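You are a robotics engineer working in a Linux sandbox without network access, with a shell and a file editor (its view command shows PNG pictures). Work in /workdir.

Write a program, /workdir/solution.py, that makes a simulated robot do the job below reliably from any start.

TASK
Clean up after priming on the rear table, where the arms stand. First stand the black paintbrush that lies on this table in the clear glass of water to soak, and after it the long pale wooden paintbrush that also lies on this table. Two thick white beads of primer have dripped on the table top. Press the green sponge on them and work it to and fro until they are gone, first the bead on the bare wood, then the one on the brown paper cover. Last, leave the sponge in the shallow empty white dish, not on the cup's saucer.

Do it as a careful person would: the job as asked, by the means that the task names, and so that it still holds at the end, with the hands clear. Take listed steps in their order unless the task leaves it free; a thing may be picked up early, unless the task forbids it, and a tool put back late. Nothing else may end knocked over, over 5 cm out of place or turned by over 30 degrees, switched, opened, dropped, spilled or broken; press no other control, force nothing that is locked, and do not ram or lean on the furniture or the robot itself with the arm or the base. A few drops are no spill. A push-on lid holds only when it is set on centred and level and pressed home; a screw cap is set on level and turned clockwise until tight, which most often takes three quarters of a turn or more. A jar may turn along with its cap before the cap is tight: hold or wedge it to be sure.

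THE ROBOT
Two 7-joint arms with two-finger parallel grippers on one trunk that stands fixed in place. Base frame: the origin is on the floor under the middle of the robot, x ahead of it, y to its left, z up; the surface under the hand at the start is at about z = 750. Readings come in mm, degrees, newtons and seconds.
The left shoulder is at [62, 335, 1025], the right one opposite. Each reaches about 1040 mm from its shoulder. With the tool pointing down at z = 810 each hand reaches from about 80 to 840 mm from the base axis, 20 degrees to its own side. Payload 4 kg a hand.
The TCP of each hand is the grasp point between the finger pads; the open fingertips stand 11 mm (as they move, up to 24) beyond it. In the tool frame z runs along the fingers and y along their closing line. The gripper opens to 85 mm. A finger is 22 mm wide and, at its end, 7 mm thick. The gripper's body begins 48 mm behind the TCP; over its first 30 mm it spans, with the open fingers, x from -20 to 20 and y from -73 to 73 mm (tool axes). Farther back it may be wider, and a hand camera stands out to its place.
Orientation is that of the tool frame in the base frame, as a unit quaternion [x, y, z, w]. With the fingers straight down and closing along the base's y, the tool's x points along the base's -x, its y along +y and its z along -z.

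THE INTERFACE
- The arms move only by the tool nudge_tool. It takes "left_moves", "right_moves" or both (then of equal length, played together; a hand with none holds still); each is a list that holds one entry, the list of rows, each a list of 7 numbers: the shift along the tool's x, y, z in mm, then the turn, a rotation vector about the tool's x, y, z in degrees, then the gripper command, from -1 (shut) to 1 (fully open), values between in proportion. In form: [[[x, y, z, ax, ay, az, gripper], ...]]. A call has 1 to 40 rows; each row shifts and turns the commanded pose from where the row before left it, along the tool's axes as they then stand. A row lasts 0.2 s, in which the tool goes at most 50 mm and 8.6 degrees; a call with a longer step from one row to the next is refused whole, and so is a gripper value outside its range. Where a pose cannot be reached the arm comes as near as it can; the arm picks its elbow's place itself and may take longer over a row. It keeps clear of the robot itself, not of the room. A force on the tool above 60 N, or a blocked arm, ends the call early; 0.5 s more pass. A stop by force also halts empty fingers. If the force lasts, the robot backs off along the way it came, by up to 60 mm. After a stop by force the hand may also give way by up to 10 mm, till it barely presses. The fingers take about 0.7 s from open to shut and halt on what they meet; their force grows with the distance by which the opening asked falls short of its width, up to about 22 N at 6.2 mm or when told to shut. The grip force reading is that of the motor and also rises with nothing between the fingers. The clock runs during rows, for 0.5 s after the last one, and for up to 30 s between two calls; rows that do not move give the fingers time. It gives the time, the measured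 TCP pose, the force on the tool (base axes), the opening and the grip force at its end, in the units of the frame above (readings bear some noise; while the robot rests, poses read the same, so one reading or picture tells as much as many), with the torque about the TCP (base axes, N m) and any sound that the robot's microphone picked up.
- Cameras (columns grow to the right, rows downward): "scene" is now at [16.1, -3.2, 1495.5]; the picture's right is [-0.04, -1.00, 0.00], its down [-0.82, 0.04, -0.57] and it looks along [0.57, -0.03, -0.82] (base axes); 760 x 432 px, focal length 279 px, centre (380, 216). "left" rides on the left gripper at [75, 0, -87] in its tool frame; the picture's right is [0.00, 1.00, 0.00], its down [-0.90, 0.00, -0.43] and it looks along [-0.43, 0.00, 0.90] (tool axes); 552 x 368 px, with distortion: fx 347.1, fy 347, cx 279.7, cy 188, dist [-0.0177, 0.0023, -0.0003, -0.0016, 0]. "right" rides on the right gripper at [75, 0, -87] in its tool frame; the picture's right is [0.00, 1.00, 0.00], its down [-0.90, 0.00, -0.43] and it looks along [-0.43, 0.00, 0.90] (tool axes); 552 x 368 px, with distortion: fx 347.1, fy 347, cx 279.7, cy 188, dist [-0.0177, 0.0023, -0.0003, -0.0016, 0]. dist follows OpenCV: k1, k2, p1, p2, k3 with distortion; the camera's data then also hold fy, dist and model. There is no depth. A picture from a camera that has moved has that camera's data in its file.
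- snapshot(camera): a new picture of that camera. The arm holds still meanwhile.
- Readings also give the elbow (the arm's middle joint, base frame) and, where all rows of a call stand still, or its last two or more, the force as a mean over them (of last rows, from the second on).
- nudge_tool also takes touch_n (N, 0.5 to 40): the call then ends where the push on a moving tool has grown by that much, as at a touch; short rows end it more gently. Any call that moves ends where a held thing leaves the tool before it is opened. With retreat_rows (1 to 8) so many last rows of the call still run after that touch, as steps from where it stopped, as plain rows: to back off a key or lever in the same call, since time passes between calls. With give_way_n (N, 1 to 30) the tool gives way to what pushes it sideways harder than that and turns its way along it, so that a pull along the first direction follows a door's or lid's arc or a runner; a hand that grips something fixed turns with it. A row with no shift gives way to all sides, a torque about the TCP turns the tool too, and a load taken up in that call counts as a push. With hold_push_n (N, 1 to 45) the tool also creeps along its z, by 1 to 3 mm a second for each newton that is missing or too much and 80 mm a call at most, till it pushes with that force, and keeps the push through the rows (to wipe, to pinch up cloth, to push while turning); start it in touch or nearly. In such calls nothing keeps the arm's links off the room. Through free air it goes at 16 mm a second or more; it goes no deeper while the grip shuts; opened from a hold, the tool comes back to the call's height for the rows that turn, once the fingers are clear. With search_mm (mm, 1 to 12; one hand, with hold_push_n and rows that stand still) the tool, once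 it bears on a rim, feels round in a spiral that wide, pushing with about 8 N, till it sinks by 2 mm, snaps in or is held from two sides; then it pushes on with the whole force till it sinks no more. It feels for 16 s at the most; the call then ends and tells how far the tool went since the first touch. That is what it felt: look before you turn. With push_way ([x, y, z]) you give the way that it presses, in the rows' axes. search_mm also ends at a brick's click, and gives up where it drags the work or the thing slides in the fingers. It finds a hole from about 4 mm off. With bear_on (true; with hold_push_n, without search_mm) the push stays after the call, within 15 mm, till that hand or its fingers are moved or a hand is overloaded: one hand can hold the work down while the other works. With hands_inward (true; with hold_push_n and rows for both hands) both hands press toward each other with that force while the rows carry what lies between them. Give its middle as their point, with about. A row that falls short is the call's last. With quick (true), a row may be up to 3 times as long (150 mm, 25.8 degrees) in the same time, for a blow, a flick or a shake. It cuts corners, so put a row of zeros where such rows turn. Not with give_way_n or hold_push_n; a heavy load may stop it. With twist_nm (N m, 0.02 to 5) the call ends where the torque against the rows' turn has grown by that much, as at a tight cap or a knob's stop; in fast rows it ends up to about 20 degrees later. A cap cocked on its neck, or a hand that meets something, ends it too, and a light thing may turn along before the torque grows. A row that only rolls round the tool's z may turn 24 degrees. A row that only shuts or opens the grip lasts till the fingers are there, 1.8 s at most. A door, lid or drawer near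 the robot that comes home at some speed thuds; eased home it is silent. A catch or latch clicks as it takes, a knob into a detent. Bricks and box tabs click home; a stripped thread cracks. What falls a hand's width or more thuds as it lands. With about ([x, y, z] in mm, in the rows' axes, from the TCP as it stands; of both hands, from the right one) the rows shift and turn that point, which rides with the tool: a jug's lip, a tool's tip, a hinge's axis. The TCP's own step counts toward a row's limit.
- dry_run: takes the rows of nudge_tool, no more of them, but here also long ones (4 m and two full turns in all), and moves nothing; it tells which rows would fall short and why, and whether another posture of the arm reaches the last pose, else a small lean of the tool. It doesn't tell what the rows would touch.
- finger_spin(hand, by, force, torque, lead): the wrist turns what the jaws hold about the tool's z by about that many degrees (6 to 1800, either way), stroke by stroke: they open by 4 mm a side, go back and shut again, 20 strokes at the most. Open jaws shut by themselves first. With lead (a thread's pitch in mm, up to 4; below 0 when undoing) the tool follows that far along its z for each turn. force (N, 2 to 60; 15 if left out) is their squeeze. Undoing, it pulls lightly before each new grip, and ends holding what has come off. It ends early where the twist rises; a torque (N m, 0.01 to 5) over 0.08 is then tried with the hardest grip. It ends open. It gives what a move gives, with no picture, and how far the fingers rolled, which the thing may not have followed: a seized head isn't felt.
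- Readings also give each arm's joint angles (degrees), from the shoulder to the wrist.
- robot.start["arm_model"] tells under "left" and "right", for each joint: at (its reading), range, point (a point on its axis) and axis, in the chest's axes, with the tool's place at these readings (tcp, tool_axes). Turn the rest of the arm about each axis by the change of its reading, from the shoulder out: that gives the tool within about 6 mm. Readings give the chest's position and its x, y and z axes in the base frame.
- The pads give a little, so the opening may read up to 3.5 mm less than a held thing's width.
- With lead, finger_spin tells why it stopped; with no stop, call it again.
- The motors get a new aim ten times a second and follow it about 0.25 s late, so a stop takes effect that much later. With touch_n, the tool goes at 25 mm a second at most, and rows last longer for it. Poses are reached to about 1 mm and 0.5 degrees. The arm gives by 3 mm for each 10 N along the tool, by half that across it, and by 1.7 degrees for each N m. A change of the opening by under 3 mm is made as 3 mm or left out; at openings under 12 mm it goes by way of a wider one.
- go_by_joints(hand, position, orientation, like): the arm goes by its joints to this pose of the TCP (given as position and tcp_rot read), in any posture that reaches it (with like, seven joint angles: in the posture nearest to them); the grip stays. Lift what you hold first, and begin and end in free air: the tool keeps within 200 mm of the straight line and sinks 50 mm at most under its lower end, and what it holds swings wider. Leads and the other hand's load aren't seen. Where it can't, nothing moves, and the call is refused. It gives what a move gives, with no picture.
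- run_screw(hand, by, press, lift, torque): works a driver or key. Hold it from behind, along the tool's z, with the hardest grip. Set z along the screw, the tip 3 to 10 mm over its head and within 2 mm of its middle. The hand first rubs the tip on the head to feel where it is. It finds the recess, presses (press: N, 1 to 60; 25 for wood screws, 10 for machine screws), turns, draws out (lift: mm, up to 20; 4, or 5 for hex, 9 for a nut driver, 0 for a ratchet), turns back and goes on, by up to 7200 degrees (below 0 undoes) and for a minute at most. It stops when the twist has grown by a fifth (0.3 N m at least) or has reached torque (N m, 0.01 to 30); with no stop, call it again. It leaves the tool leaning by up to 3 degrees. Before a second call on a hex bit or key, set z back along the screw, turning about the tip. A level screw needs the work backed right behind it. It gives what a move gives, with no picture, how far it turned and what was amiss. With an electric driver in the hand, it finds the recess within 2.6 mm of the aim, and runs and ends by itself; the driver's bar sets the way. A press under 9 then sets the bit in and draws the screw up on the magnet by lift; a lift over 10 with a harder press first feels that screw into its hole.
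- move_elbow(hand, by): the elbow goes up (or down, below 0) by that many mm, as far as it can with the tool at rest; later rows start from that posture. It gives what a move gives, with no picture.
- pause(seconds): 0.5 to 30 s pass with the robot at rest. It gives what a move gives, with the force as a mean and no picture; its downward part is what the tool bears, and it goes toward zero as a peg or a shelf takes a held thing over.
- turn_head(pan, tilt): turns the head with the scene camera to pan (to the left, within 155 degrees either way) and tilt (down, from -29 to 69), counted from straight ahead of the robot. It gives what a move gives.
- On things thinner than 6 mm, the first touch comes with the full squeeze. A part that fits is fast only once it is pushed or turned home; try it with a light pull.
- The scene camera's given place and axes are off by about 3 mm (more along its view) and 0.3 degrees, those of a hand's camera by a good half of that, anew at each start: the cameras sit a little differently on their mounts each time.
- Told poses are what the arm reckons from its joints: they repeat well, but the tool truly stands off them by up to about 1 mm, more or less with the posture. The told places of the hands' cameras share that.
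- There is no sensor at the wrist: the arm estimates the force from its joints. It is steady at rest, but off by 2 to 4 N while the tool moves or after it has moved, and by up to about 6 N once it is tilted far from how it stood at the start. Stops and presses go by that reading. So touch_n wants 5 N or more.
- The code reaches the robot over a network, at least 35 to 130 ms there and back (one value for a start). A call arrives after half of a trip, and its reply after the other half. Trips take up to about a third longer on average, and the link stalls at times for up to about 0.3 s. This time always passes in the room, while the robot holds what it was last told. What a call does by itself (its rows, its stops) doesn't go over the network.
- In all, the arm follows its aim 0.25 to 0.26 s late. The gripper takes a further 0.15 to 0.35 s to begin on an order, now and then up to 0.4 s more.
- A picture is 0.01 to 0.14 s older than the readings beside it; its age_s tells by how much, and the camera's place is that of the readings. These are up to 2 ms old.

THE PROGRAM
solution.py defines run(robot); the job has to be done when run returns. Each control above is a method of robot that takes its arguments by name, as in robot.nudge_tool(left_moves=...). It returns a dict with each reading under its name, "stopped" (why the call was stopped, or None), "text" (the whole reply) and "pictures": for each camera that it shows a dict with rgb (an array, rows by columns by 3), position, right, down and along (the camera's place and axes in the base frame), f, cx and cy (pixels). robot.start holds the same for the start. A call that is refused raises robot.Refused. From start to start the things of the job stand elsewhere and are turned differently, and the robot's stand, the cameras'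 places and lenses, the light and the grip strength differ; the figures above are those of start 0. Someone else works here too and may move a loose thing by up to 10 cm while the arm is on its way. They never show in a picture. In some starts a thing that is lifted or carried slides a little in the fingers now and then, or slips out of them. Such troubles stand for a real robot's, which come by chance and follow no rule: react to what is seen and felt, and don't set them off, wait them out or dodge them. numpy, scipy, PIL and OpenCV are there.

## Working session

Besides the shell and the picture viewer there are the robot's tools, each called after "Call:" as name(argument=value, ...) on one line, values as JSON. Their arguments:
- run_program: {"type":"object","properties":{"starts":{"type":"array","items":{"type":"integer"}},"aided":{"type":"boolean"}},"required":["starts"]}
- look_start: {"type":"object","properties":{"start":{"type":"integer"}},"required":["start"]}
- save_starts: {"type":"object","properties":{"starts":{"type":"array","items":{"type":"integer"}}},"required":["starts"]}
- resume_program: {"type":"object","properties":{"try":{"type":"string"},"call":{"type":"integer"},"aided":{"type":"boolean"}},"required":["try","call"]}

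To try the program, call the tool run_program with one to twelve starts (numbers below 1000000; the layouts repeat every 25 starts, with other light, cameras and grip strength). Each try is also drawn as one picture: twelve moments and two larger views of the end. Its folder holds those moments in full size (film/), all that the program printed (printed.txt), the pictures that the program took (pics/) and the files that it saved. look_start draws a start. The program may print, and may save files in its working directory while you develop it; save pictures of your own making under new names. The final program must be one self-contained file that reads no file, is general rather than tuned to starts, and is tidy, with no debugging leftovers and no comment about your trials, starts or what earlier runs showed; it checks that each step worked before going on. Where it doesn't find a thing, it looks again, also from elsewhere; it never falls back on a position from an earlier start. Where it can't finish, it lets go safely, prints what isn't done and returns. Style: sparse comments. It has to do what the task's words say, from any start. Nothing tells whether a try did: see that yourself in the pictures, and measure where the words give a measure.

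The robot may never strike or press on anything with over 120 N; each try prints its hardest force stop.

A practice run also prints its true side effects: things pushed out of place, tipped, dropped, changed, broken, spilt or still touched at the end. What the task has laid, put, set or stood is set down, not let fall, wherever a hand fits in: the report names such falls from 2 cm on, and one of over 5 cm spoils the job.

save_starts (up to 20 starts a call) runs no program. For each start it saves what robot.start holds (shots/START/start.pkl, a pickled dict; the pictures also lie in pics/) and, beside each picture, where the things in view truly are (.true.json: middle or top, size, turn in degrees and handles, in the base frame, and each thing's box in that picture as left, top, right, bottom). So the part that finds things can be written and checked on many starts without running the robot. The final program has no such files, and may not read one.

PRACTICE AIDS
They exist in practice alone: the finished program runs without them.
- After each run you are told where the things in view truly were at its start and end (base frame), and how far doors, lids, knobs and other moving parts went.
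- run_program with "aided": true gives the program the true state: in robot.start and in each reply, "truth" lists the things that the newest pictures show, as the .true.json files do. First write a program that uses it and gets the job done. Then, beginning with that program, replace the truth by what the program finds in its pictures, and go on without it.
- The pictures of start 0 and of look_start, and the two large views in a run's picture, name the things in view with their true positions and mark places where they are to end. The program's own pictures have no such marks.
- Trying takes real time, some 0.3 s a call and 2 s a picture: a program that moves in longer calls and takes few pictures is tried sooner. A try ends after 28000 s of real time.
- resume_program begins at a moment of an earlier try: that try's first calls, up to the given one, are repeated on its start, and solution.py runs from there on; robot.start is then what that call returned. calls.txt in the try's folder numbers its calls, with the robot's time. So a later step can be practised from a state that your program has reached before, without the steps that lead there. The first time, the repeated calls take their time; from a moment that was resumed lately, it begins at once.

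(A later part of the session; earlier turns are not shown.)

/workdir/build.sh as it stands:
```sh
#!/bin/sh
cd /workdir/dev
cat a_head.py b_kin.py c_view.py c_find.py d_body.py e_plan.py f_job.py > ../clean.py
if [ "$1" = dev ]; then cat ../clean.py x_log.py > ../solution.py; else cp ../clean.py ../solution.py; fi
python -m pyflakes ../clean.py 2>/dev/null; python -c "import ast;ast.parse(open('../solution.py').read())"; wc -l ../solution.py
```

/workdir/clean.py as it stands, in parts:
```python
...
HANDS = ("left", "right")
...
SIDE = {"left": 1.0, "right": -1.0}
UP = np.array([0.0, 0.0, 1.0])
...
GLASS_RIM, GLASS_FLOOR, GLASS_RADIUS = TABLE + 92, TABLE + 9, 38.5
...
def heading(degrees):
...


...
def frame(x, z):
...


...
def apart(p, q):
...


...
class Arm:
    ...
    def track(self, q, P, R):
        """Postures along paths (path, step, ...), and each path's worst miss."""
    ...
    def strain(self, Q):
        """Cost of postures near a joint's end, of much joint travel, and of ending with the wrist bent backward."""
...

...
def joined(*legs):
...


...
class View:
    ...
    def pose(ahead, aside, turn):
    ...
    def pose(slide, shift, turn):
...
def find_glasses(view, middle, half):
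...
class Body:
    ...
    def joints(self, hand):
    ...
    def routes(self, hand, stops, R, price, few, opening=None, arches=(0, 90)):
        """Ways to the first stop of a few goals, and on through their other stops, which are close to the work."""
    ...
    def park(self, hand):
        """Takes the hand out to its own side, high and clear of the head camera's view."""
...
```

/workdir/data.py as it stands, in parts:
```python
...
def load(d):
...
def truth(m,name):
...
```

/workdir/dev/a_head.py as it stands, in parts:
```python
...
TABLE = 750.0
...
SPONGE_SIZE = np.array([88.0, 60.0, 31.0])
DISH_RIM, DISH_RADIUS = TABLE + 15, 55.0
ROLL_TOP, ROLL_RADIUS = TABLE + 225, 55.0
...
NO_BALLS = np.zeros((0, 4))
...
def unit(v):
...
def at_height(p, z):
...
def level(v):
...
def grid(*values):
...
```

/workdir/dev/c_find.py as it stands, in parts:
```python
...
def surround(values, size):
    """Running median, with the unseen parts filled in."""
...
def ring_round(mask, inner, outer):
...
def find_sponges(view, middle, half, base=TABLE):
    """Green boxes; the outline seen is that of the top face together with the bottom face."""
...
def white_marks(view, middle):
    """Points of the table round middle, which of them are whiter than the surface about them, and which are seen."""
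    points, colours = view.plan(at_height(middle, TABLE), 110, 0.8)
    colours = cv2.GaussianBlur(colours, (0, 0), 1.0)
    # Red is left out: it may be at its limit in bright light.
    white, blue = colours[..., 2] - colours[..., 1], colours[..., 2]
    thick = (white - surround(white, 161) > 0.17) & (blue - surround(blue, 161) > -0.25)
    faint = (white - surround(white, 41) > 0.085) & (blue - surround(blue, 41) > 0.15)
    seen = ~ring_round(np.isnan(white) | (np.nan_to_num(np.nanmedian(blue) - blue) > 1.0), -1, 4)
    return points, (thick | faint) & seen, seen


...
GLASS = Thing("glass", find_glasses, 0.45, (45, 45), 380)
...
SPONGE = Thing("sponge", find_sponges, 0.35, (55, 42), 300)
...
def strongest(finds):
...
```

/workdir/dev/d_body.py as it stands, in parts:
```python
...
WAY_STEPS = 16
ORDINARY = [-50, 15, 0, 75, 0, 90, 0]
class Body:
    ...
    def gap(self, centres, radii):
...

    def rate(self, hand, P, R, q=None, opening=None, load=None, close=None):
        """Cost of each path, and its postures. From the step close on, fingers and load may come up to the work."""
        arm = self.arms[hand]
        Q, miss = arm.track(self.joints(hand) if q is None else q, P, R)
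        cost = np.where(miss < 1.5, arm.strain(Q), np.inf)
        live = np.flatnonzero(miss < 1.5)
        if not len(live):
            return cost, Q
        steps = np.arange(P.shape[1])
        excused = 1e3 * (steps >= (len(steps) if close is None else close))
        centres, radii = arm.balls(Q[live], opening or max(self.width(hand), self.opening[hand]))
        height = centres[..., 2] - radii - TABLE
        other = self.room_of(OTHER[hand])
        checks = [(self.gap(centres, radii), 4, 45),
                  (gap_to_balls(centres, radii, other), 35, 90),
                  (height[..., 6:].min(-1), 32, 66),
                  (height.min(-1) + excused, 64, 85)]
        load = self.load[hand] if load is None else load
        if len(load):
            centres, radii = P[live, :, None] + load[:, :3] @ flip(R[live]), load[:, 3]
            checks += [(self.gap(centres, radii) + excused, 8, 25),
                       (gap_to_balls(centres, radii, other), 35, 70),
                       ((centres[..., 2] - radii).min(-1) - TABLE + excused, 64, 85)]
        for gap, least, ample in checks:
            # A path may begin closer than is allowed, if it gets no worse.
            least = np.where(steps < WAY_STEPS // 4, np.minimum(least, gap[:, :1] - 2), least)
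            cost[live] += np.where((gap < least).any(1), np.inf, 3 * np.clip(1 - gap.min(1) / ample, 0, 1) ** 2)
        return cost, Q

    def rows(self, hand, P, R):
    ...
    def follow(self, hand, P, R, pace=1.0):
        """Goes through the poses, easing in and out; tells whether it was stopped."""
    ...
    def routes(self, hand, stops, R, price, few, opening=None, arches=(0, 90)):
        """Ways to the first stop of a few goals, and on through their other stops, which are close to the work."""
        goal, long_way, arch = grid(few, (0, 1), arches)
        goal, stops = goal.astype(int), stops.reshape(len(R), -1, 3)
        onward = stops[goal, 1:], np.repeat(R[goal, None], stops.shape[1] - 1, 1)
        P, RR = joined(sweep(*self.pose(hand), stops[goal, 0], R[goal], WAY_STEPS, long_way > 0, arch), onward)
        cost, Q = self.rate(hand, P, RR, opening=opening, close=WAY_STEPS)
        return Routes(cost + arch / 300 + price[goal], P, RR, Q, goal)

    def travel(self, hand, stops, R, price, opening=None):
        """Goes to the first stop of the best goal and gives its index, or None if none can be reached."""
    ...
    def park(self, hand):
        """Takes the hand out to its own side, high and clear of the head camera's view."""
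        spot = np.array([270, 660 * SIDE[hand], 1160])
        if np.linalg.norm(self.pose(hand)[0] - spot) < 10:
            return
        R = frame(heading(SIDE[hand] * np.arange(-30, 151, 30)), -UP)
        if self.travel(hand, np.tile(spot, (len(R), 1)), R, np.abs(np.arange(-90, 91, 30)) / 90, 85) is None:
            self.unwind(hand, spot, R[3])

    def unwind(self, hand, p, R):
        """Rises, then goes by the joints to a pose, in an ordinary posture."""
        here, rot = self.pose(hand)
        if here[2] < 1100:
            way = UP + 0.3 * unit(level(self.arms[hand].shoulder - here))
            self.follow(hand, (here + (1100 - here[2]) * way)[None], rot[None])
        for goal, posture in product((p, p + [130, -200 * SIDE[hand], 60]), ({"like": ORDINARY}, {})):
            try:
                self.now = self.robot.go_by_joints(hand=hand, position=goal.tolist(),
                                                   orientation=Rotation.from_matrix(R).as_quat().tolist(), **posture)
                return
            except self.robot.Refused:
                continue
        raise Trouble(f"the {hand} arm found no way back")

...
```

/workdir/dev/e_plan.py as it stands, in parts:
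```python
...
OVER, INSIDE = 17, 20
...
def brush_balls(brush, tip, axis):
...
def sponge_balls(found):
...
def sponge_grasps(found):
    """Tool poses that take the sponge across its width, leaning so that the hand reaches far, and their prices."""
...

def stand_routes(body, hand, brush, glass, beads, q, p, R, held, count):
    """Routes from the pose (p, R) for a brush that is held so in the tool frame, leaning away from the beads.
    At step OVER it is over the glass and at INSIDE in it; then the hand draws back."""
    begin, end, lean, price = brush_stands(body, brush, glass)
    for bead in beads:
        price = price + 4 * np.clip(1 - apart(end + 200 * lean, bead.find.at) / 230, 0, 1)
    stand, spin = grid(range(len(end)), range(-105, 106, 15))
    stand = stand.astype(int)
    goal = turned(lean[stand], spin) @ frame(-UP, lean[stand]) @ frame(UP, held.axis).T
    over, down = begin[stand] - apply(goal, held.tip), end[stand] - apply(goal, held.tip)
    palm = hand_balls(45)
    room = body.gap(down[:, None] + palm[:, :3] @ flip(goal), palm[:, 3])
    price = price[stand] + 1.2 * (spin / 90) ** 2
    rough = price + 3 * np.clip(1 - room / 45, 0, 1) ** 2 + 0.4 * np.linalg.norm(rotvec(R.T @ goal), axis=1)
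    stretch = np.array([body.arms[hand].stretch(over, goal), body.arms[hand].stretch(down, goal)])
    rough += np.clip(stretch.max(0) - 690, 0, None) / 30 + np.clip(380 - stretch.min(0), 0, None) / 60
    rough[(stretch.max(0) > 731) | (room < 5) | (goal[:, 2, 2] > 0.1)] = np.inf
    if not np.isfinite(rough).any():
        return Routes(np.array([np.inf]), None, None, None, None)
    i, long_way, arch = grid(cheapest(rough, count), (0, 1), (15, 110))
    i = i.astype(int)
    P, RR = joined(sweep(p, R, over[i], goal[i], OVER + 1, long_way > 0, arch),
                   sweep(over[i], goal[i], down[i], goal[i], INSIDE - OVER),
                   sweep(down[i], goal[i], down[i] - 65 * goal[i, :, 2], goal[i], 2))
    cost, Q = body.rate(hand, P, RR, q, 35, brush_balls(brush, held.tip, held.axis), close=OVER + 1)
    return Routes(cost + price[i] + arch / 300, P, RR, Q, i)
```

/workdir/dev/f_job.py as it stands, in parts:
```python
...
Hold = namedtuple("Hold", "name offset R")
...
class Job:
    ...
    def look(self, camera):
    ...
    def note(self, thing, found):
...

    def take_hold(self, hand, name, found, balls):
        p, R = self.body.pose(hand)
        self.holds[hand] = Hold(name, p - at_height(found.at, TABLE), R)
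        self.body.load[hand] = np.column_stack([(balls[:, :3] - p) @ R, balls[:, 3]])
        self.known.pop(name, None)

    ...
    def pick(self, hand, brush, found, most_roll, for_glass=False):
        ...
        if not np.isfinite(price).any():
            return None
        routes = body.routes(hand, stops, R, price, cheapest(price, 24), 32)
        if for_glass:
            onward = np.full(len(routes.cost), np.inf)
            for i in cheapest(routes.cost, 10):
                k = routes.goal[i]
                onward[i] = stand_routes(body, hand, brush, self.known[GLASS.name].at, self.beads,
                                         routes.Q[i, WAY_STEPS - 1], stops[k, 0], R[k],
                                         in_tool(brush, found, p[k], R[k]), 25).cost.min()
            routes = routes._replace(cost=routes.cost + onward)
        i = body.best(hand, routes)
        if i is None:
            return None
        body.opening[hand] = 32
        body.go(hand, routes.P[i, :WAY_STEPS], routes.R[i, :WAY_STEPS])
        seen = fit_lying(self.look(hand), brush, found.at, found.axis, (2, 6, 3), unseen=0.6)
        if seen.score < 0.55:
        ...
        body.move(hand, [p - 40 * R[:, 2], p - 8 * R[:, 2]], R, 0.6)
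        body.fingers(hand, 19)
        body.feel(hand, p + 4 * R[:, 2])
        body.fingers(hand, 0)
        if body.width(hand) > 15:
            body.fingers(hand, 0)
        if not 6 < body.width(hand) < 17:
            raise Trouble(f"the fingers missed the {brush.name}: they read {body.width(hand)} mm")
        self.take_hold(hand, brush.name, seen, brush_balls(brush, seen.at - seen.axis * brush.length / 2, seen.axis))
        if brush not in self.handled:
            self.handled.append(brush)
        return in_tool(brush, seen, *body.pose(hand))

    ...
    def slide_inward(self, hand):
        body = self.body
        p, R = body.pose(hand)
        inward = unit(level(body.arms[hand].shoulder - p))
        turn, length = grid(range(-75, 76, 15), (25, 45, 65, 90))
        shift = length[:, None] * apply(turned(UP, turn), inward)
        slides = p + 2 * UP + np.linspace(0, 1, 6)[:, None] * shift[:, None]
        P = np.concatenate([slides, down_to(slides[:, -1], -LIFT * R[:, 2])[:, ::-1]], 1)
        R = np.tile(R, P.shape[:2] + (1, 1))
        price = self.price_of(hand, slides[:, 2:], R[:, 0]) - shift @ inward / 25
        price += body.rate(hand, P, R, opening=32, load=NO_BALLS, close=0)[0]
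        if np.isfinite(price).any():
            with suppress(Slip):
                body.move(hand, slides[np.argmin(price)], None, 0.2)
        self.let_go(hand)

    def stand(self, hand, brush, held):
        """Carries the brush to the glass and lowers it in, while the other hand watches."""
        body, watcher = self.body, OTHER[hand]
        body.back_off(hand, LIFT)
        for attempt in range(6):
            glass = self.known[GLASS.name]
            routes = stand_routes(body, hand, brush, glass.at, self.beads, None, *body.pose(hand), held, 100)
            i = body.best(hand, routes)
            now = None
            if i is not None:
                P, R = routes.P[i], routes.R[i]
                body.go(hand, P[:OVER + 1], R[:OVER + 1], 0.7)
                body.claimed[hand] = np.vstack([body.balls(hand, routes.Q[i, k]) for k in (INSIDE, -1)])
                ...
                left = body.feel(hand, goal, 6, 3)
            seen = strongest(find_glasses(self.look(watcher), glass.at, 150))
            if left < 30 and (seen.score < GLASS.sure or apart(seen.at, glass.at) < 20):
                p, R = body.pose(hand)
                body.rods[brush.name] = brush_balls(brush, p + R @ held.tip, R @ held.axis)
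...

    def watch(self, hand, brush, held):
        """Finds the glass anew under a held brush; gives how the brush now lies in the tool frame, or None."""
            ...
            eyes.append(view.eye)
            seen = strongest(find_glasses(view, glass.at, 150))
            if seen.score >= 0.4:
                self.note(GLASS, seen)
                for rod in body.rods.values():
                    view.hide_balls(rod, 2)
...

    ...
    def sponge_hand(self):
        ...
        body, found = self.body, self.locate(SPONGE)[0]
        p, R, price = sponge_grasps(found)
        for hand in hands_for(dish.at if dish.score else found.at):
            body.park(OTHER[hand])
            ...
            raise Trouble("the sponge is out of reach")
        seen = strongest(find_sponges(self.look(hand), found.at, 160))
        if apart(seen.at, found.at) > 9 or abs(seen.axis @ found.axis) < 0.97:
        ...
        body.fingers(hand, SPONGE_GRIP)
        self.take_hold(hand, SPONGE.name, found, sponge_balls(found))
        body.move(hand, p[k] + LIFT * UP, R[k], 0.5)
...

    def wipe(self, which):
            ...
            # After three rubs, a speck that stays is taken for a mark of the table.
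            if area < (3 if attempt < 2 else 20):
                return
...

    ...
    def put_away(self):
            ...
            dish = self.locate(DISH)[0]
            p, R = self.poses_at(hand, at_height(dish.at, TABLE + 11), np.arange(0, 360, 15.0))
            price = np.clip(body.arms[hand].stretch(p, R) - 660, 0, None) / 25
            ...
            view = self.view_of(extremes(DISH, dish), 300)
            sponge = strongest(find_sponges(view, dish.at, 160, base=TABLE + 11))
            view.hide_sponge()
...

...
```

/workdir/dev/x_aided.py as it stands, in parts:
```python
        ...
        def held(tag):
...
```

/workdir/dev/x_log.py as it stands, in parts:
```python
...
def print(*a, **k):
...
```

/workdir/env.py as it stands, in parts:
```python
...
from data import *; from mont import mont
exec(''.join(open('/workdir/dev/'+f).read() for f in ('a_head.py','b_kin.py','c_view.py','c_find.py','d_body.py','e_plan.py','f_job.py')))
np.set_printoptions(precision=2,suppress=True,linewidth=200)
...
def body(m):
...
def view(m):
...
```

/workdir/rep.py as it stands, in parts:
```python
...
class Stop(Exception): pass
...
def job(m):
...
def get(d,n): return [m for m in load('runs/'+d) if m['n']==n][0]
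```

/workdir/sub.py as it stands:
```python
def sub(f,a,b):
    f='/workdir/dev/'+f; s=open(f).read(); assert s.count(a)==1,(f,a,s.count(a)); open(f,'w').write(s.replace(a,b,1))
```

```bash
cd /workdir && sed -n 88,102p runs/008_start4/calls.txt | cut -c1-260; sed -n 175,183p runs/008_start10/calls.txt | cut -c1-260; ls runs/008_start4 | head -80
```

```text
88 168.0 s nudge_tool
89 168.0 s snapshot
90 174.7 s nudge_tool
91 174.8 s snapshot
92 176.4 s nudge_tool
93 178.2 s nudge_tool
94 178.3 s dry_run
95 182.0 s nudge_tool
96 184.0 s nudge_tool
97 191.5 s go_by_joints
98 191.8 s dry_run
99 195.9 s nudge_tool
100 195.9 s snapshot
101 196.3 s dry_run
102 198.4 s nudge_tool
175 366.7 s dry_run
176 369.1 s nudge_tool
177 369.2 s snapshot
178 371.1 s nudge_tool
179 377.4 s go_by_joints
180 377.7 s dry_run
181 380.9 s nudge_tool
182 381.0 s snapshot
183 381.4 s dry_run
calls.txt
film
film.png
log.txt
m000_left.pkl
m000_right.pkl
m000_scene.pkl
m006_scene.pkl
m009_left.pkl
m014_right.pkl
m019_left.pkl
m022_left.pkl
m027_left.pkl
m038_scene.pkl
m041_left.pkl
m044_left.pkl
m054_right.pkl
m056_right.pkl
m065_left.pkl
m068_left.pkl
m073_right.pkl
m076_right.pkl
m079_right.pkl
m089_left.pkl
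m091_left.pkl
m100_left.pkl
m103_left.pkl
m107_scene.pkl
m110_right.pkl
m113_right.pkl
m118_right.pkl
m128_right.pkl
m138_right.pkl
m148_right.pkl
m158_right.pkl
m161_right.pkl
m164_right.pkl
m171_right.pkl
m176_left.pkl
m179_left.pkl
marks128.png
marks138.png
marks148.png
marks158.png
pics
printed.txt
solution.py
```

```bash
cd /workdir && cat > t_park.py <<'E'
from rep import *
m=get('008_start10',177); j=job(m); b=j.body
for h in HANDS: print(h,b.pose(h)[0],b.pose(h)[1][:,2],b.joints(h))
hand=m['cam']
spot = np.array([270, 660 * SIDE[hand], 1160])
R = frame(heading(SIDE[hand] * np.arange(-30, 151, 30)), -UP)
arm=b.arms[hand]; print(arm.low,arm.high)
for arches in ((0,90),(170,250)):
    r=b.routes(hand,np.tile(spot,(len(R),1)),R,np.zeros(len(R)),np.arange(len(R)),85,arches)
    print(r.cost)
    Q,miss=arm.track(b.joints(hand),r.P,r.R); print(miss)
E
python t_park.py
```

```text
left [ 270.2  660.7 1159.4] [-0. -0. -1.] [-22.   13.   48.1  74.5  -9.6  96.9   8.2]
right [ 457.5 -360.3  959.1] [ 0.27 -0.05 -0.96] [-137.6  -14.7 -120.8  116.6  -20.9   41.4   59.2]
[-175. -126. -175.    2. -175. -117. -175.] [175. 126. 175. 145. 175. 117. 175.]
[inf inf inf inf inf inf inf inf inf inf inf inf inf inf inf inf inf inf inf inf inf inf inf inf inf inf inf inf]
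[130.74 131.18 297.24 292.34 130.49 130.93 300.61 299.75 130.22 130.66 303.92 300.   129.94 130.38 306.89 304.92 129.68 130.13 316.38 319.02 129.46 129.91 331.68 334.45 342.68 342.84 129.29 129.75]
[inf inf inf inf inf inf inf inf inf inf inf inf inf inf inf inf inf inf inf inf inf inf inf inf inf inf inf inf]
[132.49 158.93 294.16 332.43 132.21 159.62 300.1  361.85 131.91 160.3  309.16 395.86 131.6  160.99 320.14 419.28 131.32 161.68 329.1  417.51 131.09 162.39 339.13 389.18 342.9  351.65 130.91 163.11]
```

```bash
cd /workdir && cat > evalg2.py <<'E'
from env import *
import glob
from multiprocessing import Pool
def one(d):
    rows=[]; T=None
    ms=load(d)
    for m in ms:
        T=truth(m,'brush water glass') or T
    for m in ms:
        if m['cam']=='scene' or m['n']==0: continue
        v=view(m); 
        ax=v.axes[2]; 
        if ax[2]>-0.3: continue
        c=v.eye+ax*(GLASS_RIM-v.eye[2])/ax[2]
        for f in find_glasses(v,c,250):
            if apart(f.at,np.array(T['centre'],float))>30: rows.append((round(float(f.score),2),m['run'],m['n'],m['tag'],f.at.round().tolist()))
    return rows
with Pool(8) as p: rows=sum(p.map(one,sorted(glob.glob('runs/008*'))),[])
rows.sort(reverse=True)
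for r in rows[:15]: print(r)
E
nproc; time python evalg2.py
```

```text
2
(0.39, '008_start3', 57, 'pick:pale soak:pale', [608.0, -491.0, 841.0])
(0.39, '008_start10', 62, 'pick:pale soak:pale', [473.0, -308.0, 841.0])
(0.36, '008_start3', 54, 'confirm:pale soak:pale', [487.0, -566.0, 841.0])
(0.36, '008_start10', 170, 'put_away', [590.0, -394.0, 841.0])
(0.36, '008_start1', 59, 'confirm:pale soak:pale', [452.0, -402.0, 841.0])
(0.35, '008_start5', 54, 'confirm:pale soak:pale', [481.0, -379.0, 841.0])
(0.35, '008_start13', 148, 'put_away', [582.0, -475.0, 841.0])
(0.35, '008_start13', 148, 'put_away', [458.0, -463.0, 841.0])
(0.35, '008_start13', 63, 'pick:pale soak:pale', [706.0, -438.0, 841.0])
(0.34, '008_start5', 91, 'confirm:sponge sponge_hand', [443.0, -343.0, 841.0])
(0.34, '008_start3', 54, 'confirm:pale soak:pale', [763.0, -392.0, 841.0])
(0.33, '008_start4', 79, 'pick:pale soak:pale', [768.0, -432.0, 841.0])
(0.33, '008_start3', 142, 'put_away', [523.0, -548.0, 841.0])
(0.33, '008_start13', 60, 'confirm:pale soak:pale', [864.0, -342.0, 841.0])
(0.33, '008_start13', 60, 'confirm:pale soak:pale', [545.0, -472.0, 841.0])
real	0m36.330s
user	1m5.937s
sys	0m2.075s
```

```bash
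cd /workdir && mkdir -p old/dev008 && cp dev/*.py old/dev008/ && python - <<'E'
from sub import sub
# speck cue
sub('c_find.py','''    seen = ~ring_round(np.isnan(white)''','''    speck = np.minimum(white - surround(white, 15), blue - surround(blue, 15)) > 0.07
    seen = ~ring_round(np.isnan(white)''')
sub('c_find.py','(thick | faint) & seen','(thick | faint | speck) & seen')
sub('f_job.py','if area < (3 if attempt < 2 else 20):','if area < (1 if attempt < 2 else 20):')

# rate from the present pose
sub('d_body.py','''    def rate(self, hand, P, R, q=None, opening=None, load=None, close=None):
        """Cost of each path, and its postures. From the step close on, fingers and load may come up to the work."""
        arm = self.arms[hand]
        Q, miss = arm.track(self.joints(hand) if q is None else q, P, R)
        cost = np.where(miss < 1.5, arm.strain(Q), np.inf)
        live = np.flatnonzero(miss < 1.5)
        if not len(live):
            return cost, Q
        steps = np.arange(P.shape[1])
''','''    def state(self, hand):
        return self.joints(hand), *self.pose(hand)

    def rate(self, hand, start, P, R, close, opening=None, load=None):
        """Cost and postures of each path from a state. From the step close on, fingers and load may near the work."""
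        arm, (q, p, rot) = self.arms[hand], start
        P, R = joined((np.tile(p, (len(P), 1, 1)), np.tile(rot, (len(P), 1, 1, 1))), (P, R))
        Q, miss = arm.track(q, P, R)
        cost = np.where(miss < 1.5, arm.strain(Q[:, 1:]), np.inf)
        live = np.flatnonzero(miss < 1.5)
        if not len(live):
            return cost, Q[:, 1:]
        steps = np.arange(-1, P.shape[1] - 1)
''')
sub('d_body.py','excused = 1e3 * (steps >= (len(steps) if close is None else close))','excused = 1e3 * (steps >= close)')
sub('d_body.py','''            cost[live] += np.where((gap < least).any(1), np.inf, 3 * np.clip(1 - gap.min(1) / ample, 0, 1) ** 2)
        return cost, Q
''','''            cost[live] += np.where((gap < least).any(1), np.inf, 3 * np.clip(1 - gap[:, 1:].min(1) / ample, 0, 1) ** 2)
        return cost, Q[:, 1:]
''')
sub('d_body.py','cost, Q = self.rate(hand, P, RR, opening=opening, close=WAY_STEPS)','cost, Q = self.rate(hand, self.state(hand), P, RR, WAY_STEPS, opening)')
sub('f_job.py','price += body.rate(hand, P, R, opening=32, load=NO_BALLS, close=0)[0]','price += body.rate(hand, body.state(hand), P, R, 0, 32, NO_BALLS)[0]')
sub('e_plan.py','''def stand_routes(body, hand, brush, glass, beads, q, p, R, held, count):
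    """Routes from the pose (p, R) for a brush that is held so in the tool frame, leaning away from the beads.
    At step OVER it is over the glass and at INSIDE in it; then the hand draws back."""
''','''def stand_routes(body, hand, brush, glass, beads, start, held, count):
    """Routes from the state start for a brush that is held so in the tool frame, leaning away from the beads.
    At step OVER it is over the glass and at INSIDE in it; then the hand draws back."""
    _, p, R = start
''')
sub('e_plan.py','cost, Q = body.rate(hand, P, RR, q, 35, brush_balls(brush, held.tip, held.axis), close=OVER + 1)','cost, Q = body.rate(hand, start, P, RR, OVER + 1, 35, brush_balls(brush, held.tip, held.axis))')
sub('f_job.py','''                                         routes.Q[i, WAY_STEPS - 1], stops[k, 0], R[k],
''','''                                         (routes.Q[i, WAY_STEPS - 1], stops[k, 0], R[k]),
''')
sub('f_job.py','self.beads, None, *body.pose(hand), held, 100)','self.beads, body.state(hand), held, 100)')

# unwind
sub('d_body.py','''        if here[2] < 1100:
            way = UP + 0.3 * unit(level(self.arms[hand].shoulder - here))
            self.follow(hand, (here + (1100 - here[2]) * way)[None], rot[None])
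        for goal, posture in product((p, p + [130, -200 * SIDE[hand], 60]), ({"like": ORDINARY}, {})):
''','''        inward = unit(level(self.arms[hand].shoulder - here))
        back, aside, z = grid((0, 90, 180, 270), (-120, 0, 120), (1100, 1170, 1240))
        spots = level(here) + np.column_stack([back, aside, z]) @ [inward, np.cross(UP, inward), UP]
        if self.travel(hand, spots, np.tile(rot, (len(z), 1, 1)), (1240 - z) / 35) is None and here[2] < 1100:
            self.follow(hand, (here + (1100 - here[2]) * (UP + 0.3 * inward))[None], rot[None])
        for goal, posture in product((p + 60 * UP, p + [130, -200 * SIDE[hand], 60]), ({"like": ORDINARY}, {})):
''')
sub('d_body.py','if np.linalg.norm(self.pose(hand)[0] - spot) < 10:','if apart(self.pose(hand)[0], spot) < 10 and self.pose(hand)[0][2] > spot[2] - 10:')

# glass
sub('f_job.py','''            seen = strongest(find_glasses(self.look(watcher), glass.at, 150))
            if left < 30 and (seen.score < GLASS.sure or apart(seen.at, glass.at) < 20):
''','''            if left < 30 and self.sees_glass(self.look(watcher)) and apart(glass.at, self.known[GLASS.name].at) < 20:
''')
sub('f_job.py','''    def watch(self, hand, brush, held):''','''    def sees_glass(self, view):
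        """Notes the glass where the picture shows it clearly; a faint rim counts only at the known place."""
        known = self.known[GLASS.name].at
        finds = find_glasses(view, known, 150)
        if strongest(finds).score >= 0.4:
            self.note(GLASS, strongest(finds))
            return True
        return any(find.score > 0.1 and apart(find.at, known) < 9 for find in finds)

    def watch(self, hand, brush, held):''')
sub('f_job.py','''            seen = strongest(find_glasses(view, glass.at, 150))
            if seen.score >= 0.4:
                self.note(GLASS, seen)
                for rod''','''            if self.sees_glass(view):
                for rod''')

# sponge on the dish
sub('f_job.py','''    def take_hold(self, hand, name, found, balls):
        p, R = self.body.pose(hand)
        self.holds[hand] = Hold(name, p - at_height(found.at, TABLE), R)
''','''    def take_hold(self, hand, name, spot, balls):
        p, R = self.body.pose(hand)
        self.holds[hand] = Hold(name, p - spot, R)
''')
sub('f_job.py','''        self.take_hold(hand, brush.name, seen, brush_balls(brush, seen.at - seen.axis * brush.length / 2, seen.axis))
''','''        tip = seen.at - seen.axis * brush.length / 2
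        self.take_hold(hand, brush.name, at_height(seen.at, TABLE), brush_balls(brush, tip, seen.axis))
''')
sub('f_job.py','self.take_hold(hand, SPONGE.name, found, sponge_balls(found))','self.take_hold(hand, SPONGE.name, found.at, sponge_balls(found))')
sub('f_job.py','''        p, R, price = sponge_grasps(found)
''','''        if dish.score and apart(found.at, dish.at) < DISH_RADIUS + 20:
            found = found._replace(at=at_height(found.at, DISH_SEAT))
        p, R, price = sponge_grasps(found)
''')
sub('a_head.py','DISH_RIM, DISH_RADIUS = TABLE + 15, 55.0','DISH_RIM, DISH_SEAT, DISH_RADIUS = TABLE + 15, TABLE + 11, 55.0')
sub('f_job.py','at_height(dish.at, TABLE + 11), np.arange','at_height(dish.at, DISH_SEAT), np.arange')
sub('f_job.py','base=TABLE + 11','base=DISH_SEAT')
sub('f_job.py','seen = strongest(find_sponges(self.look(hand), found.at, 160))','seen = strongest(find_sponges(self.look(hand), found.at, 160, base=found.at[2]))')
E
grep -n "rate(" dev/*.py; python - <<'E'
import json,glob
for d in sorted(glob.glob('/workdir/shots/*'),key=lambda d:int(d.split('/')[-1])):
    T={t['name']:t for c in ('scene','left','right') for t in json.load(open(f'{d}/pics/000_{c}.true.json'))['things']}
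    try:
        a,b=T['sponge']['centre'],T['drip dish']['centre']; print(d[-2:],round(((a[0]-b[0])**2+(a[1]-b[1])**2)**.5),end='; ')
    except KeyError: print(d[-2:],'-',end='; ')
E
```

```text
dev/b_kin.py:37:        for i, K in enumerate(self.cross):
dev/d_body.py:50:    def rate(self, hand, start, P, R, close, opening=None, load=None):
dev/d_body.py:155:        cost, Q = self.rate(hand, self.state(hand), P, RR, WAY_STEPS, opening)
dev/e_plan.py:94:    cost, Q = body.rate(hand, start, P, RR, OVER + 1, 35, brush_balls(brush, held.tip, held.axis))
dev/f_job.py:268:        price += body.rate(hand, body.state(hand), P, R, 0, 32, NO_BALLS)[0]
dev/f_job.py:512:    for done, (name, step) in enumerate(steps):
dev/x_aided.py:31:        c,Q=b.rate(h,P,RR,opening=32,low=slice(15,None)); c=c+price[g]+ex
/0 197; /1 327; /2 218; /3 426; /4 474; /5 214; /6 180; /7 347; /8 200; /9 302; 10 319; 11 249; 12 366; 13 321; 14 351; 
```

```bash
cd /workdir && ./build.sh dev && cat > t_park.py <<'E'
from rep import *
import time
m=get('008_start10',177); j=job(m); b=j.body
def go(hand,P,R,pace=1): print('go',P[-1]); raise Stop()
b.go=go
t=time.time()
try: b.park('right')
except Stop: pass
print(time.time()-t)
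E
python t_park.py; awk 'length>120' clean.py
```

```text
1537 ../solution.py
go [ 457.5 -360.3 1240. ]
0.15857458114624023
```

Call:
run_program(starts=[25,26,27,28,29,30,31,32,33,34,35,36], aided=true)

```text
start 25: the program ran to its end; ended at 280 s after 141 calls; force stops 0; side effects: none; picture: runs/009_start25/film.png
truly, at the start (base frame, mm): flat paintbrush middle [673.0, 10.0, 755.0], turned 95.0 degrees; brush water glass middle [541.0, 286.0, 796.0], turned -149.0 degrees; bristle paintbrush middle [598.0, -395.0, 756.0], turned 9.0 degrees; sponge middle [496.0, -214.0, 766.0]; drip dish middle [302.0, -251.0, 758.0], turned -109.0 degrees; plastic wrapping film middle [458.0, 80.0, 754.0], its own corners [[620.0, 26.0, 758.0], [542.0, 230.0, 754.0], [304.0, 124.0, 762.0], [375.0, -29.0, 782.0]], 90% lying open
truly, at the end (base frame, mm): flat paintbrush middle [542.0, 251.0, 849.0], turned 91.0 degrees; brush water glass middle [541.0, 286.0, 796.0], turned -149.0 degrees; bristle paintbrush middle [553.0, 336.0, 875.0], turned -115.0 degrees; sponge middle [300.0, -254.0, 778.0]; drip dish middle [302.0, -251.0, 758.0], turned -109.0 degrees
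truly, parts that move: easel prop leg turns from 0 (shut) to 43 (open) degrees: 42.7 at the start, 42.7 to 42.7 on the way, 42.7 at the end; glasses case lid turns from 0 (shut) to 95 (open) degrees: -0 at the start, -0 to -0 on the way, -0 at the end
#14 Done: find the two beads
#49 Done: stand the black brush in the glass
#83 Done: stand the pale brush in the glass
#108 Done: wipe the bead off the wood
#118 Done: wipe the bead off the paper
#131 Done: leave the sponge in the dish
#141 Done: check the brushes and clear the hands
#141 time 279.7 calls 141

start 26: the program ran to its end; ended at 331 s after 164 calls; force stops 0; side effects: none; picture: runs/009_start26/film.png
truly, at the start (base frame, mm): flat paintbrush middle [763.0, 272.0, 755.0], turned 39.0 degrees; brush water glass middle [579.0, 230.0, 796.0], turned 173.0 degrees; bristle paintbrush middle [651.0, -361.0, 756.0], turned -179.0 degrees; sponge middle [598.0, -169.0, 766.0]; drip dish middle [367.0, -401.0, 758.0], turned 162.0 degrees; glass pebble middle [419.0, -111.0, 753.0], turned 90.0 degrees; glass pebble middle [326.0, -115.0, 753.0], turned -110.0 degrees; plastic wrapping film middle [558.0, 30.0, 754.0], its own corners [[720.0, -24.0, 758.0], [642.0, 180.0, 754.0], [404.0, 74.0, 762.0], [475.0, -79.0, 782.0]], 90% lying open
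truly, at the end (base frame, mm): flat paintbrush middle [585.0, 195.0, 850.0], turned 99.0 degrees; brush water glass middle [579.0, 230.0, 796.0], turned 173.0 degrees; bristle paintbrush middle [566.0, 278.0, 877.0], turned -86.0 degrees; sponge middle [367.0, -397.0, 779.0]; drip dish middle [367.0, -399.0, 758.0], turned 162.0 degrees
truly, parts that move: glasses case lid turns from 0 (shut) to 95 (open) degrees: -0 at the start, -0 to -0 on the way, -0 at the end; easel prop leg turns from 0 (shut) to 43 (open) degrees: 42.7 at the start, 42.7 to 42.7 on the way, 42.7 at the end
#14 Done: find the two beads
#49 Done: stand the black brush in the glass
#83 Done: stand the pale brush in the glass
#131 Done: wipe the bead off the wood
#141 Done: wipe the bead off the paper
#154 Done: leave the sponge in the dish
#164 Done: check the brushes and clear the hands
#164 time 330.9 calls 164

start 27: the program ran to its end; ended at 347 s after 169 calls; force stops 0; side effects: none; picture: runs/009_start27/film.png
truly, at the start (base frame, mm): flat paintbrush middle [759.0, 418.0, 755.0], turned 87.0 degrees; brush water glass middle [399.0, 466.0, 796.0], turned -176.0 degrees; bristle paintbrush middle [676.0, -260.0, 756.0], turned -175.0 degrees; sponge middle [523.0, -174.0, 766.0]; drip dish middle [466.0, -384.0, 758.0], turned -27.0 degrees; plastic wrapping film middle [558.0, 180.0, 754.0], its own corners [[720.0, 126.0, 758.0], [642.0, 329.0, 754.0], [404.0, 224.0, 762.0], [475.0, 71.0, 782.0]], 90% lying open
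truly, at the end (base frame, mm): flat paintbrush middle [376.0, 493.0, 850.0], turned -56.0 degrees; brush water glass middle [399.0, 466.0, 796.0], turned -176.0 degrees; bristle paintbrush middle [382.0, 515.0, 877.0], turned -62.0 degrees; sponge middle [466.0, -381.0, 779.0]; drip dish middle [466.0, -384.0, 758.0], turned -27.0 degrees
truly, parts that move: glasses case lid turns from 0 (shut) to 95 (open) degrees: -0 at the start, -0 to -0 on the way, -0 at the end
#14 Done: find the two beads
#49 Done: stand the black brush in the glass
#91 Done: stand the pale brush in the glass
#136 Done: wipe the bead off the wood
#146 Done: wipe the bead off the paper
#159 Done: leave the sponge in the dish
#169 Done: check the brushes and clear the hands
#169 time 347.0 calls 169

start 28: the program ran to its end; ended at 383 s after 183 calls; force stops 0; side effects: none; picture: runs/009_start28/film.png
truly, at the start (base frame, mm): flat paintbrush middle [680.0, 11.0, 755.0], turned 100.0 degrees; brush water glass middle [437.0, 316.0, 796.0], turned 124.0 degrees; bristle paintbrush middle [581.0, -402.0, 756.0], turned 19.0 degrees; sponge middle [231.0, -236.0, 766.0]; drip dish middle [436.0, -609.0, 758.0], turned 154.0 degrees; plastic wrapping film middle [458.0, 30.0, 754.0], its own corners [[620.0, -24.0, 758.0], [542.0, 180.0, 754.0], [304.0, 74.0, 762.0], [375.0, -79.0, 782.0]], 90% lying open; pencil sketch middle [770.0, 140.0, 750.0], its own corners [[889.0, 106.0, 750.0], [747.0, 261.0, 750.0], [651.0, 173.0, 750.0], [793.0, 18.0, 750.0]], 100% lying open; coffee cup middle [598.0, -583.0, 783.0], turned -55.0 degrees; saucer middle [591.0, -573.0, 760.0], turned 90.0 degrees
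truly, at the end (base frame, mm): flat paintbrush middle [429.0, 350.0, 849.0], turned -74.0 degrees; brush water glass middle [437.0, 316.0, 796.0], turned 124.0 degrees; bristle paintbrush middle [412.0, 362.0, 876.0], turned -74.0 degrees; sponge middle [437.0, -609.0, 779.0]; drip dish middle [436.0, -609.0, 758.0], turned 154.0 degrees
truly, parts that move: easel prop leg turns from 0 (shut) to 43 (open) degrees: 42.7 at the start, 42.7 to 42.7 on the way, 42.7 at the end; glasses case lid turns from 0 (shut) to 95 (open) degrees: -0 at the start, -0 to -0 on the way, -0 at the end
#14 Done: find the two beads
#49 Done: stand the black brush in the glass
#105 Done: stand the pale brush in the glass
#140 Done: wipe the bead off the wood
#160 Done: wipe the bead off the paper
#173 Done: leave the sponge in the dish
#183 Done: check the brushes and clear the hands
#183 time 383.0 calls 183

start 29: the program ran to its end; ended at 354 s after 183 calls; force stops 0; side effects: none; picture: runs/009_start29/film.png
truly, at the start (base frame, mm): flat paintbrush middle [852.0, 324.0, 755.0], turned -83.0 degrees; brush water glass middle [665.0, 290.0, 796.0], turned -150.0 degrees; bristle paintbrush middle [716.0, -307.0, 756.0], turned -178.0 degrees; sponge middle [684.0, -96.0, 766.0]; drip dish middle [455.0, -511.0, 758.0], turned 68.0 degrees; glass pebble middle [376.0, -65.0, 753.0], turned -110.0 degrees
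truly, at the end (base frame, mm): flat paintbrush middle [683.0, 321.0, 849.0], turned -117.0 degrees; brush water glass middle [665.0, 290.0, 796.0], turned -150.0 degrees; bristle paintbrush middle [655.0, 241.0, 875.0], turned 87.0 degrees; sponge middle [454.0, -509.0, 779.0]; drip dish middle [455.0, -511.0, 758.0], turned 68.0 degrees
truly, parts that move: glasses case lid turns from 0 (shut) to 95 (open) degrees: -0 at the start, -0 to -0 on the way, -0 at the end
#14 Done: find the two beads
#30 Trouble: what was held slipped out of the fingers
#73 Done: stand the black brush in the glass
#105 Done: stand the pale brush in the glass
#150 Done: wipe the bead off the wood
#160 Done: wipe the bead off the paper
#173 Done: leave the sponge in the dish
#183 Done: check the brushes and clear the hands
#183 time 354.3 calls 183

start 30: the program ran to its end; ended at 308 s after 149 calls; force stops 0; side effects: none; picture: runs/009_start30/film.png
truly, at the start (base frame, mm): flat paintbrush middle [741.0, 406.0, 755.0], turned 17.0 degrees; brush water glass middle [440.0, 417.0, 796.0], turned 98.0 degrees; bristle paintbrush middle [640.0, -308.0, 756.0], turned 3.0 degrees; sponge middle [521.0, -203.0, 766.0]; drip dish middle [403.0, -382.0, 758.0], turned -13.0 degrees; plastic wrapping film middle [508.0, 180.0, 754.0], its own corners [[670.0, 126.0, 758.0], [592.0, 330.0, 754.0], [354.0, 224.0, 762.0], [425.0, 71.0, 782.0]], 90% lying open; glass pebble middle [369.0, 39.0, 753.0], turned 90.0 degrees
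truly, at the end (base frame, mm): flat paintbrush middle [429.0, 450.0, 849.0], turned -73.0 degrees; brush water glass middle [440.0, 417.0, 796.0], turned 98.0 degrees; bristle paintbrush middle [439.0, 467.0, 878.0], turned -76.0 degrees; sponge middle [403.0, -385.0, 779.0]; drip dish middle [403.0, -382.0, 758.0], turned -13.0 degrees
truly, parts that move: glasses case lid turns from 0 (shut) to 95 (open) degrees: -0 at the start, -0 to -0 on the way, -0 at the end; easel prop leg turns from 0 (shut) to 43 (open) degrees: 42.7 at the start, 42.7 to 42.7 on the way, 42.7 at the end
#14 Done: find the two beads
#49 Done: stand the black brush in the glass
#81 Done: stand the pale brush in the glass
#116 Done: wipe the bead off the wood
#126 Done: wipe the bead off the paper
#139 Done: leave the sponge in the dish
#149 Done: check the brushes and clear the hands
#149 time 308.0 calls 149

start 31: the program ran to its end; ended at 281 s after 142 calls; force stops 0; side effects: none; picture: runs/009_start31/film.png
truly, at the start (base frame, mm): flat paintbrush middle [717.0, 45.0, 755.0], turned -104.0 degrees; brush water glass middle [347.0, 270.0, 796.0], turned 19.0 degrees; bristle paintbrush middle [399.0, -260.0, 756.0], turned 14.0 degrees; sponge middle [514.0, -406.0, 766.0]; drip dish middle [337.0, -439.0, 758.0], turned 54.0 degrees; plastic wrapping film middle [508.0, 30.0, 754.0], its own corners [[670.0, -24.0, 758.0], [592.0, 180.0, 754.0], [354.0, 74.0, 762.0], [425.0, -79.0, 782.0]], 90% lying open
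truly, at the end (base frame, mm): flat paintbrush middle [352.0, 305.0, 850.0], turned -101.0 degrees; brush water glass middle [347.0, 270.0, 796.0], turned 19.0 degrees; bristle paintbrush middle [366.0, 317.0, 877.0], turned -98.0 degrees; sponge middle [338.0, -441.0, 779.0]; drip dish middle [337.0, -439.0, 758.0], turned 54.0 degrees
truly, parts that move: easel prop leg turns from 0 (shut) to 43 (open) degrees: 42.7 at the start, 42.7 to 42.7 on the way, 42.7 at the end; glasses case lid turns from 0 (shut) to 95 (open) degrees: -0 at the start, -0 to -0 on the way, -0 at the end
#14 Done: find the two beads
#52 Done: stand the black brush in the glass
#84 Done: stand the pale brush in the glass
#109 Done: wipe the bead off the wood
#119 Done: wipe the bead off the paper
#132 Done: leave the sponge in the dish
#142 Done: check the brushes and clear the hands
#142 time 281.2 calls 142

start 32: the program ran to its end; ended at 387 s after 184 calls; force stops 0; side effects: none; picture: runs/009_start32/film.png
truly, at the start (base frame, mm): flat paintbrush middle [711.0, 377.0, 755.0], turned -46.0 degrees; brush water glass middle [381.0, 388.0, 796.0], turned -159.0 degrees; bristle paintbrush middle [570.0, -237.0, 756.0], turned 170.0 degrees; sponge middle [440.0, -118.0, 766.0]; drip dish middle [300.0, -435.0, 758.0], turned 176.0 degrees; plastic wrapping film middle [508.0, 130.0, 754.0], its own corners [[670.0, 76.0, 758.0], [592.0, 279.0, 754.0], [354.0, 174.0, 762.0], [425.0, 21.0, 782.0]], 90% lying open
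truly, at the end (base frame, mm): flat paintbrush middle [377.0, 423.0, 850.0], turned -89.0 degrees; brush water glass middle [381.0, 388.0, 796.0], turned -159.0 degrees; bristle paintbrush middle [390.0, 440.0, 876.0], turned -89.0 degrees; sponge middle [298.0, -436.0, 779.0]; drip dish middle [299.0, -435.0, 758.0], turned 176.0 degrees
truly, parts that move: glasses case lid turns from 0 (shut) to 95 (open) degrees: -0 at the start, -0 to -0 on the way, -0 at the end; easel prop leg turns from 0 (shut) to 43 (open) degrees: 42.7 at the start, 42.7 to 42.7 on the way, 42.7 at the end
#14 Done: find the two beads
#49 Done: stand the black brush in the glass
  #58 MOVED bristle paintbrush [570.0, -237.0, 756.0] -> [625.0, -244.0, 756.0] 170.0 170.0 pick:pale soak:pale
#90 Done: stand the pale brush in the glass
#125 Done: wipe the bead off the wood
#155 Done: wipe the bead off the paper
#168 Done: leave the sponge in the dish
#184 Done: check the brushes and clear the hands
#184 time 386.6 calls 184

start 33: the program ran to its end; ended at 339 s after 179 calls; force stops 0; side effects: none; picture: runs/009_start33/film.png
truly, at the start (base frame, mm): flat paintbrush middle [846.0, 78.0, 755.0], turned -98.0 degrees; brush water glass middle [477.0, 376.0, 796.0], turned -5.0 degrees; bristle paintbrush middle [696.0, -275.0, 756.0], turned -161.0 degrees; sponge middle [416.0, -147.0, 766.0]; drip dish middle [366.0, -341.0, 758.0], turned 85.0 degrees; glass pebble middle [367.0, 14.0, 753.0], turned 170.0 degrees; plastic wrapping film middle [558.0, 130.0, 754.0], its own corners [[720.0, 76.0, 758.0], [642.0, 280.0, 754.0], [404.0, 174.0, 762.0], [475.0, 21.0, 782.0]], 90% lying open
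truly, at the end (base frame, mm): flat paintbrush middle [472.0, 411.0, 850.0], turned -89.0 degrees; brush water glass middle [477.0, 376.0, 796.0], turned -5.0 degrees; bristle paintbrush middle [485.0, 426.0, 875.0], turned -89.0 degrees; sponge middle [367.0, -342.0, 779.0]; drip dish middle [366.0, -341.0, 758.0], turned 85.0 degrees
truly, parts that move: easel prop leg turns from 0 (shut) to 43 (open) degrees: 42.7 at the start, 42.7 to 42.7 on the way, 42.7 at the end; glasses case lid turns from 0 (shut) to 95 (open) degrees: -0 at the start, -0 to -0 on the way, -0 at the end
#14 Done: find the two beads
  #32 MOVED flat paintbrush [845.0, 79.0, 755.0] -> [759.0, 106.0, 757.0] -98.0 -98.0 slide_inward bring_nearer:black
#68 Done: stand the black brush in the glass
#105 Done: stand the pale brush in the glass
#146 Done: wipe the bead off the wood
#156 Done: wipe the bead off the paper
#169 Done: leave the sponge in the dish
#179 Done: check the brushes and clear the hands
#179 time 338.8 calls 179

start 34: the program ran to its end; ended at 408 s after 207 calls; force stops 0; side effects: none; picture: runs/009_start34/film.png
truly, at the start (base frame, mm): flat paintbrush middle [631.0, -157.0, 755.0], turned 5.0 degrees; brush water glass middle [675.0, 264.0, 796.0], turned -136.0 degrees; bristle paintbrush middle [608.0, -431.0, 756.0], turned 12.0 degrees; sponge middle [372.0, -309.0, 766.0]; drip dish middle [476.0, -593.0, 758.0], turned 73.0 degrees; plastic wrapping film middle [558.0, -20.0, 754.0], its own corners [[720.0, -74.0, 758.0], [642.0, 130.0, 754.0], [404.0, 24.0, 762.0], [475.0, -129.0, 782.0]], 90% lying open
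truly, at the end (base frame, mm): flat paintbrush middle [655.0, 293.0, 849.0], turned -51.0 degrees; brush water glass middle [675.0, 264.0, 796.0], turned -136.0 degrees; bristle paintbrush middle [708.0, 226.0, 875.0], turned 140.0 degrees; sponge middle [478.0, -597.0, 778.0]; drip dish middle [476.0, -593.0, 758.0], turned 73.0 degrees
truly, parts that move: glasses case lid turns from 0 (shut) to 95 (open) degrees: -0 at the start, -0 to -0 on the way, -0 at the end; easel prop leg turns from 0 (shut) to 43 (open) degrees: 42.7 at the start, 42.7 to 42.7 on the way, 42.7 at the end
#14 Done: find the two beads
  #32 MOVED flat paintbrush [631.0, -160.0, 755.0] -> [641.0, -160.0, 755.0] 5.0 5.0 stand:black soak:black
#32 Trouble: what was held slipped out of the fingers
#77 Done: stand the black brush in the glass
  #86 MOVED bristle paintbrush [608.0, -431.0, 756.0] -> [654.0, -482.0, 756.0] 12.0 11.0 pick:pale soak:pale
#89 Trouble: the fingers missed the pale brush: they read 0.0 mm
#129 Done: stand the pale brush in the glass
#174 Done: wipe the bead off the wood
#184 Done: wipe the bead off the paper
#197 Done: leave the sponge in the dish
#207 Done: check the brushes and clear the hands
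#207 time 407.8 calls 207

start 35: the program ran to its end; ended at 385 s after 189 calls; force stops 0; side effects: none; picture: runs/009_start35/film.png
truly, at the start (base frame, mm): flat paintbrush middle [730.0, 128.0, 755.0], turned -70.0 degrees; brush water glass middle [739.0, 421.0, 796.0], turned -3.0 degrees; bristle paintbrush middle [490.0, -199.0, 756.0], turned 172.0 degrees; sponge middle [396.0, -77.0, 766.0]; drip dish middle [498.0, -379.0, 758.0], turned 9.0 degrees; plastic wrapping film middle [508.0, 130.0, 754.0], its own corners [[670.0, 76.0, 758.0], [592.0, 280.0, 754.0], [354.0, 174.0, 762.0], [425.0, 21.0, 782.0]], 90% lying open; coffee cup middle [648.0, -483.0, 783.0], turned -55.0 degrees; saucer middle [641.0, -473.0, 760.0], turned 90.0 degrees; kitchen roll middle [869.0, -261.0, 862.0], turned 90.0 degrees
truly, at the end (base frame, mm): flat paintbrush middle [763.0, 447.0, 849.0], turned -137.0 degrees; brush water glass middle [738.0, 421.0, 796.0], turned -3.0 degrees; bristle paintbrush middle [687.0, 410.0, 877.0], turned 3.0 degrees; sponge middle [501.0, -376.0, 778.0]; drip dish middle [498.0, -379.0, 758.0], turned 9.0 degrees
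truly, parts that move: easel prop leg turns from 0 (shut) to 43 (open) degrees: 42.7 at the start, 42.7 to 42.7 on the way, 42.7 at the end; glasses case lid turns from 0 (shut) to 95 (open) degrees: -0 at the start, -0 to -0 on the way, -0 at the end
#14 Done: find the two beads
#59 Done: stand the black brush in the glass
#91 Done: stand the pale brush in the glass
#145 Done: wipe the bead off the wood
#165 Done: wipe the bead off the paper
#178 Done: leave the sponge in the dish
#189 Done: check the brushes and clear the hands
#189 time 385.4 calls 189

start 36: the program ran to its end; ended at 320 s after 159 calls; force stops 0; side effects: none; picture: runs/009_start36/film.png
truly, at the start (base frame, mm): flat paintbrush middle [746.0, 338.0, 755.0], turned 72.0 degrees; brush water glass middle [355.0, 294.0, 796.0], turned 44.0 degrees; bristle paintbrush middle [467.0, -287.0, 756.0], turned -134.0 degrees; sponge middle [275.0, -328.0, 766.0]; drip dish middle [306.0, -575.0, 758.0], turned 42.0 degrees; coffee cup middle [598.0, -533.0, 783.0], turned -55.0 degrees; kitchen roll middle [819.0, -311.0, 862.0], turned 90.0 degrees; saucer middle [591.0, -523.0, 760.0], turned 90.0 degrees
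truly, at the end (base frame, mm): flat paintbrush middle [368.0, 327.0, 849.0], turned -117.0 degrees; brush water glass middle [355.0, 294.0, 796.0], turned 44.0 degrees; bristle paintbrush middle [387.0, 335.0, 876.0], turned -117.0 degrees; sponge middle [310.0, -574.0, 779.0]; drip dish middle [306.0, -575.0, 758.0], turned 42.0 degrees
truly, parts that move: glasses case lid turns from 0 (shut) to 95 (open) degrees: -0 at the start, -0 to -0 on the way, -0 at the end
#14 Done: find the two beads
#49 Done: stand the black brush in the glass
#81 Done: stand the pale brush in the glass
#126 Done: wipe the bead off the wood
#136 Done: wipe the bead off the paper
#149 Done: leave the sponge in the dish
#159 Done: check the brushes and clear the hands
#159 time 319.6 calls 159
```

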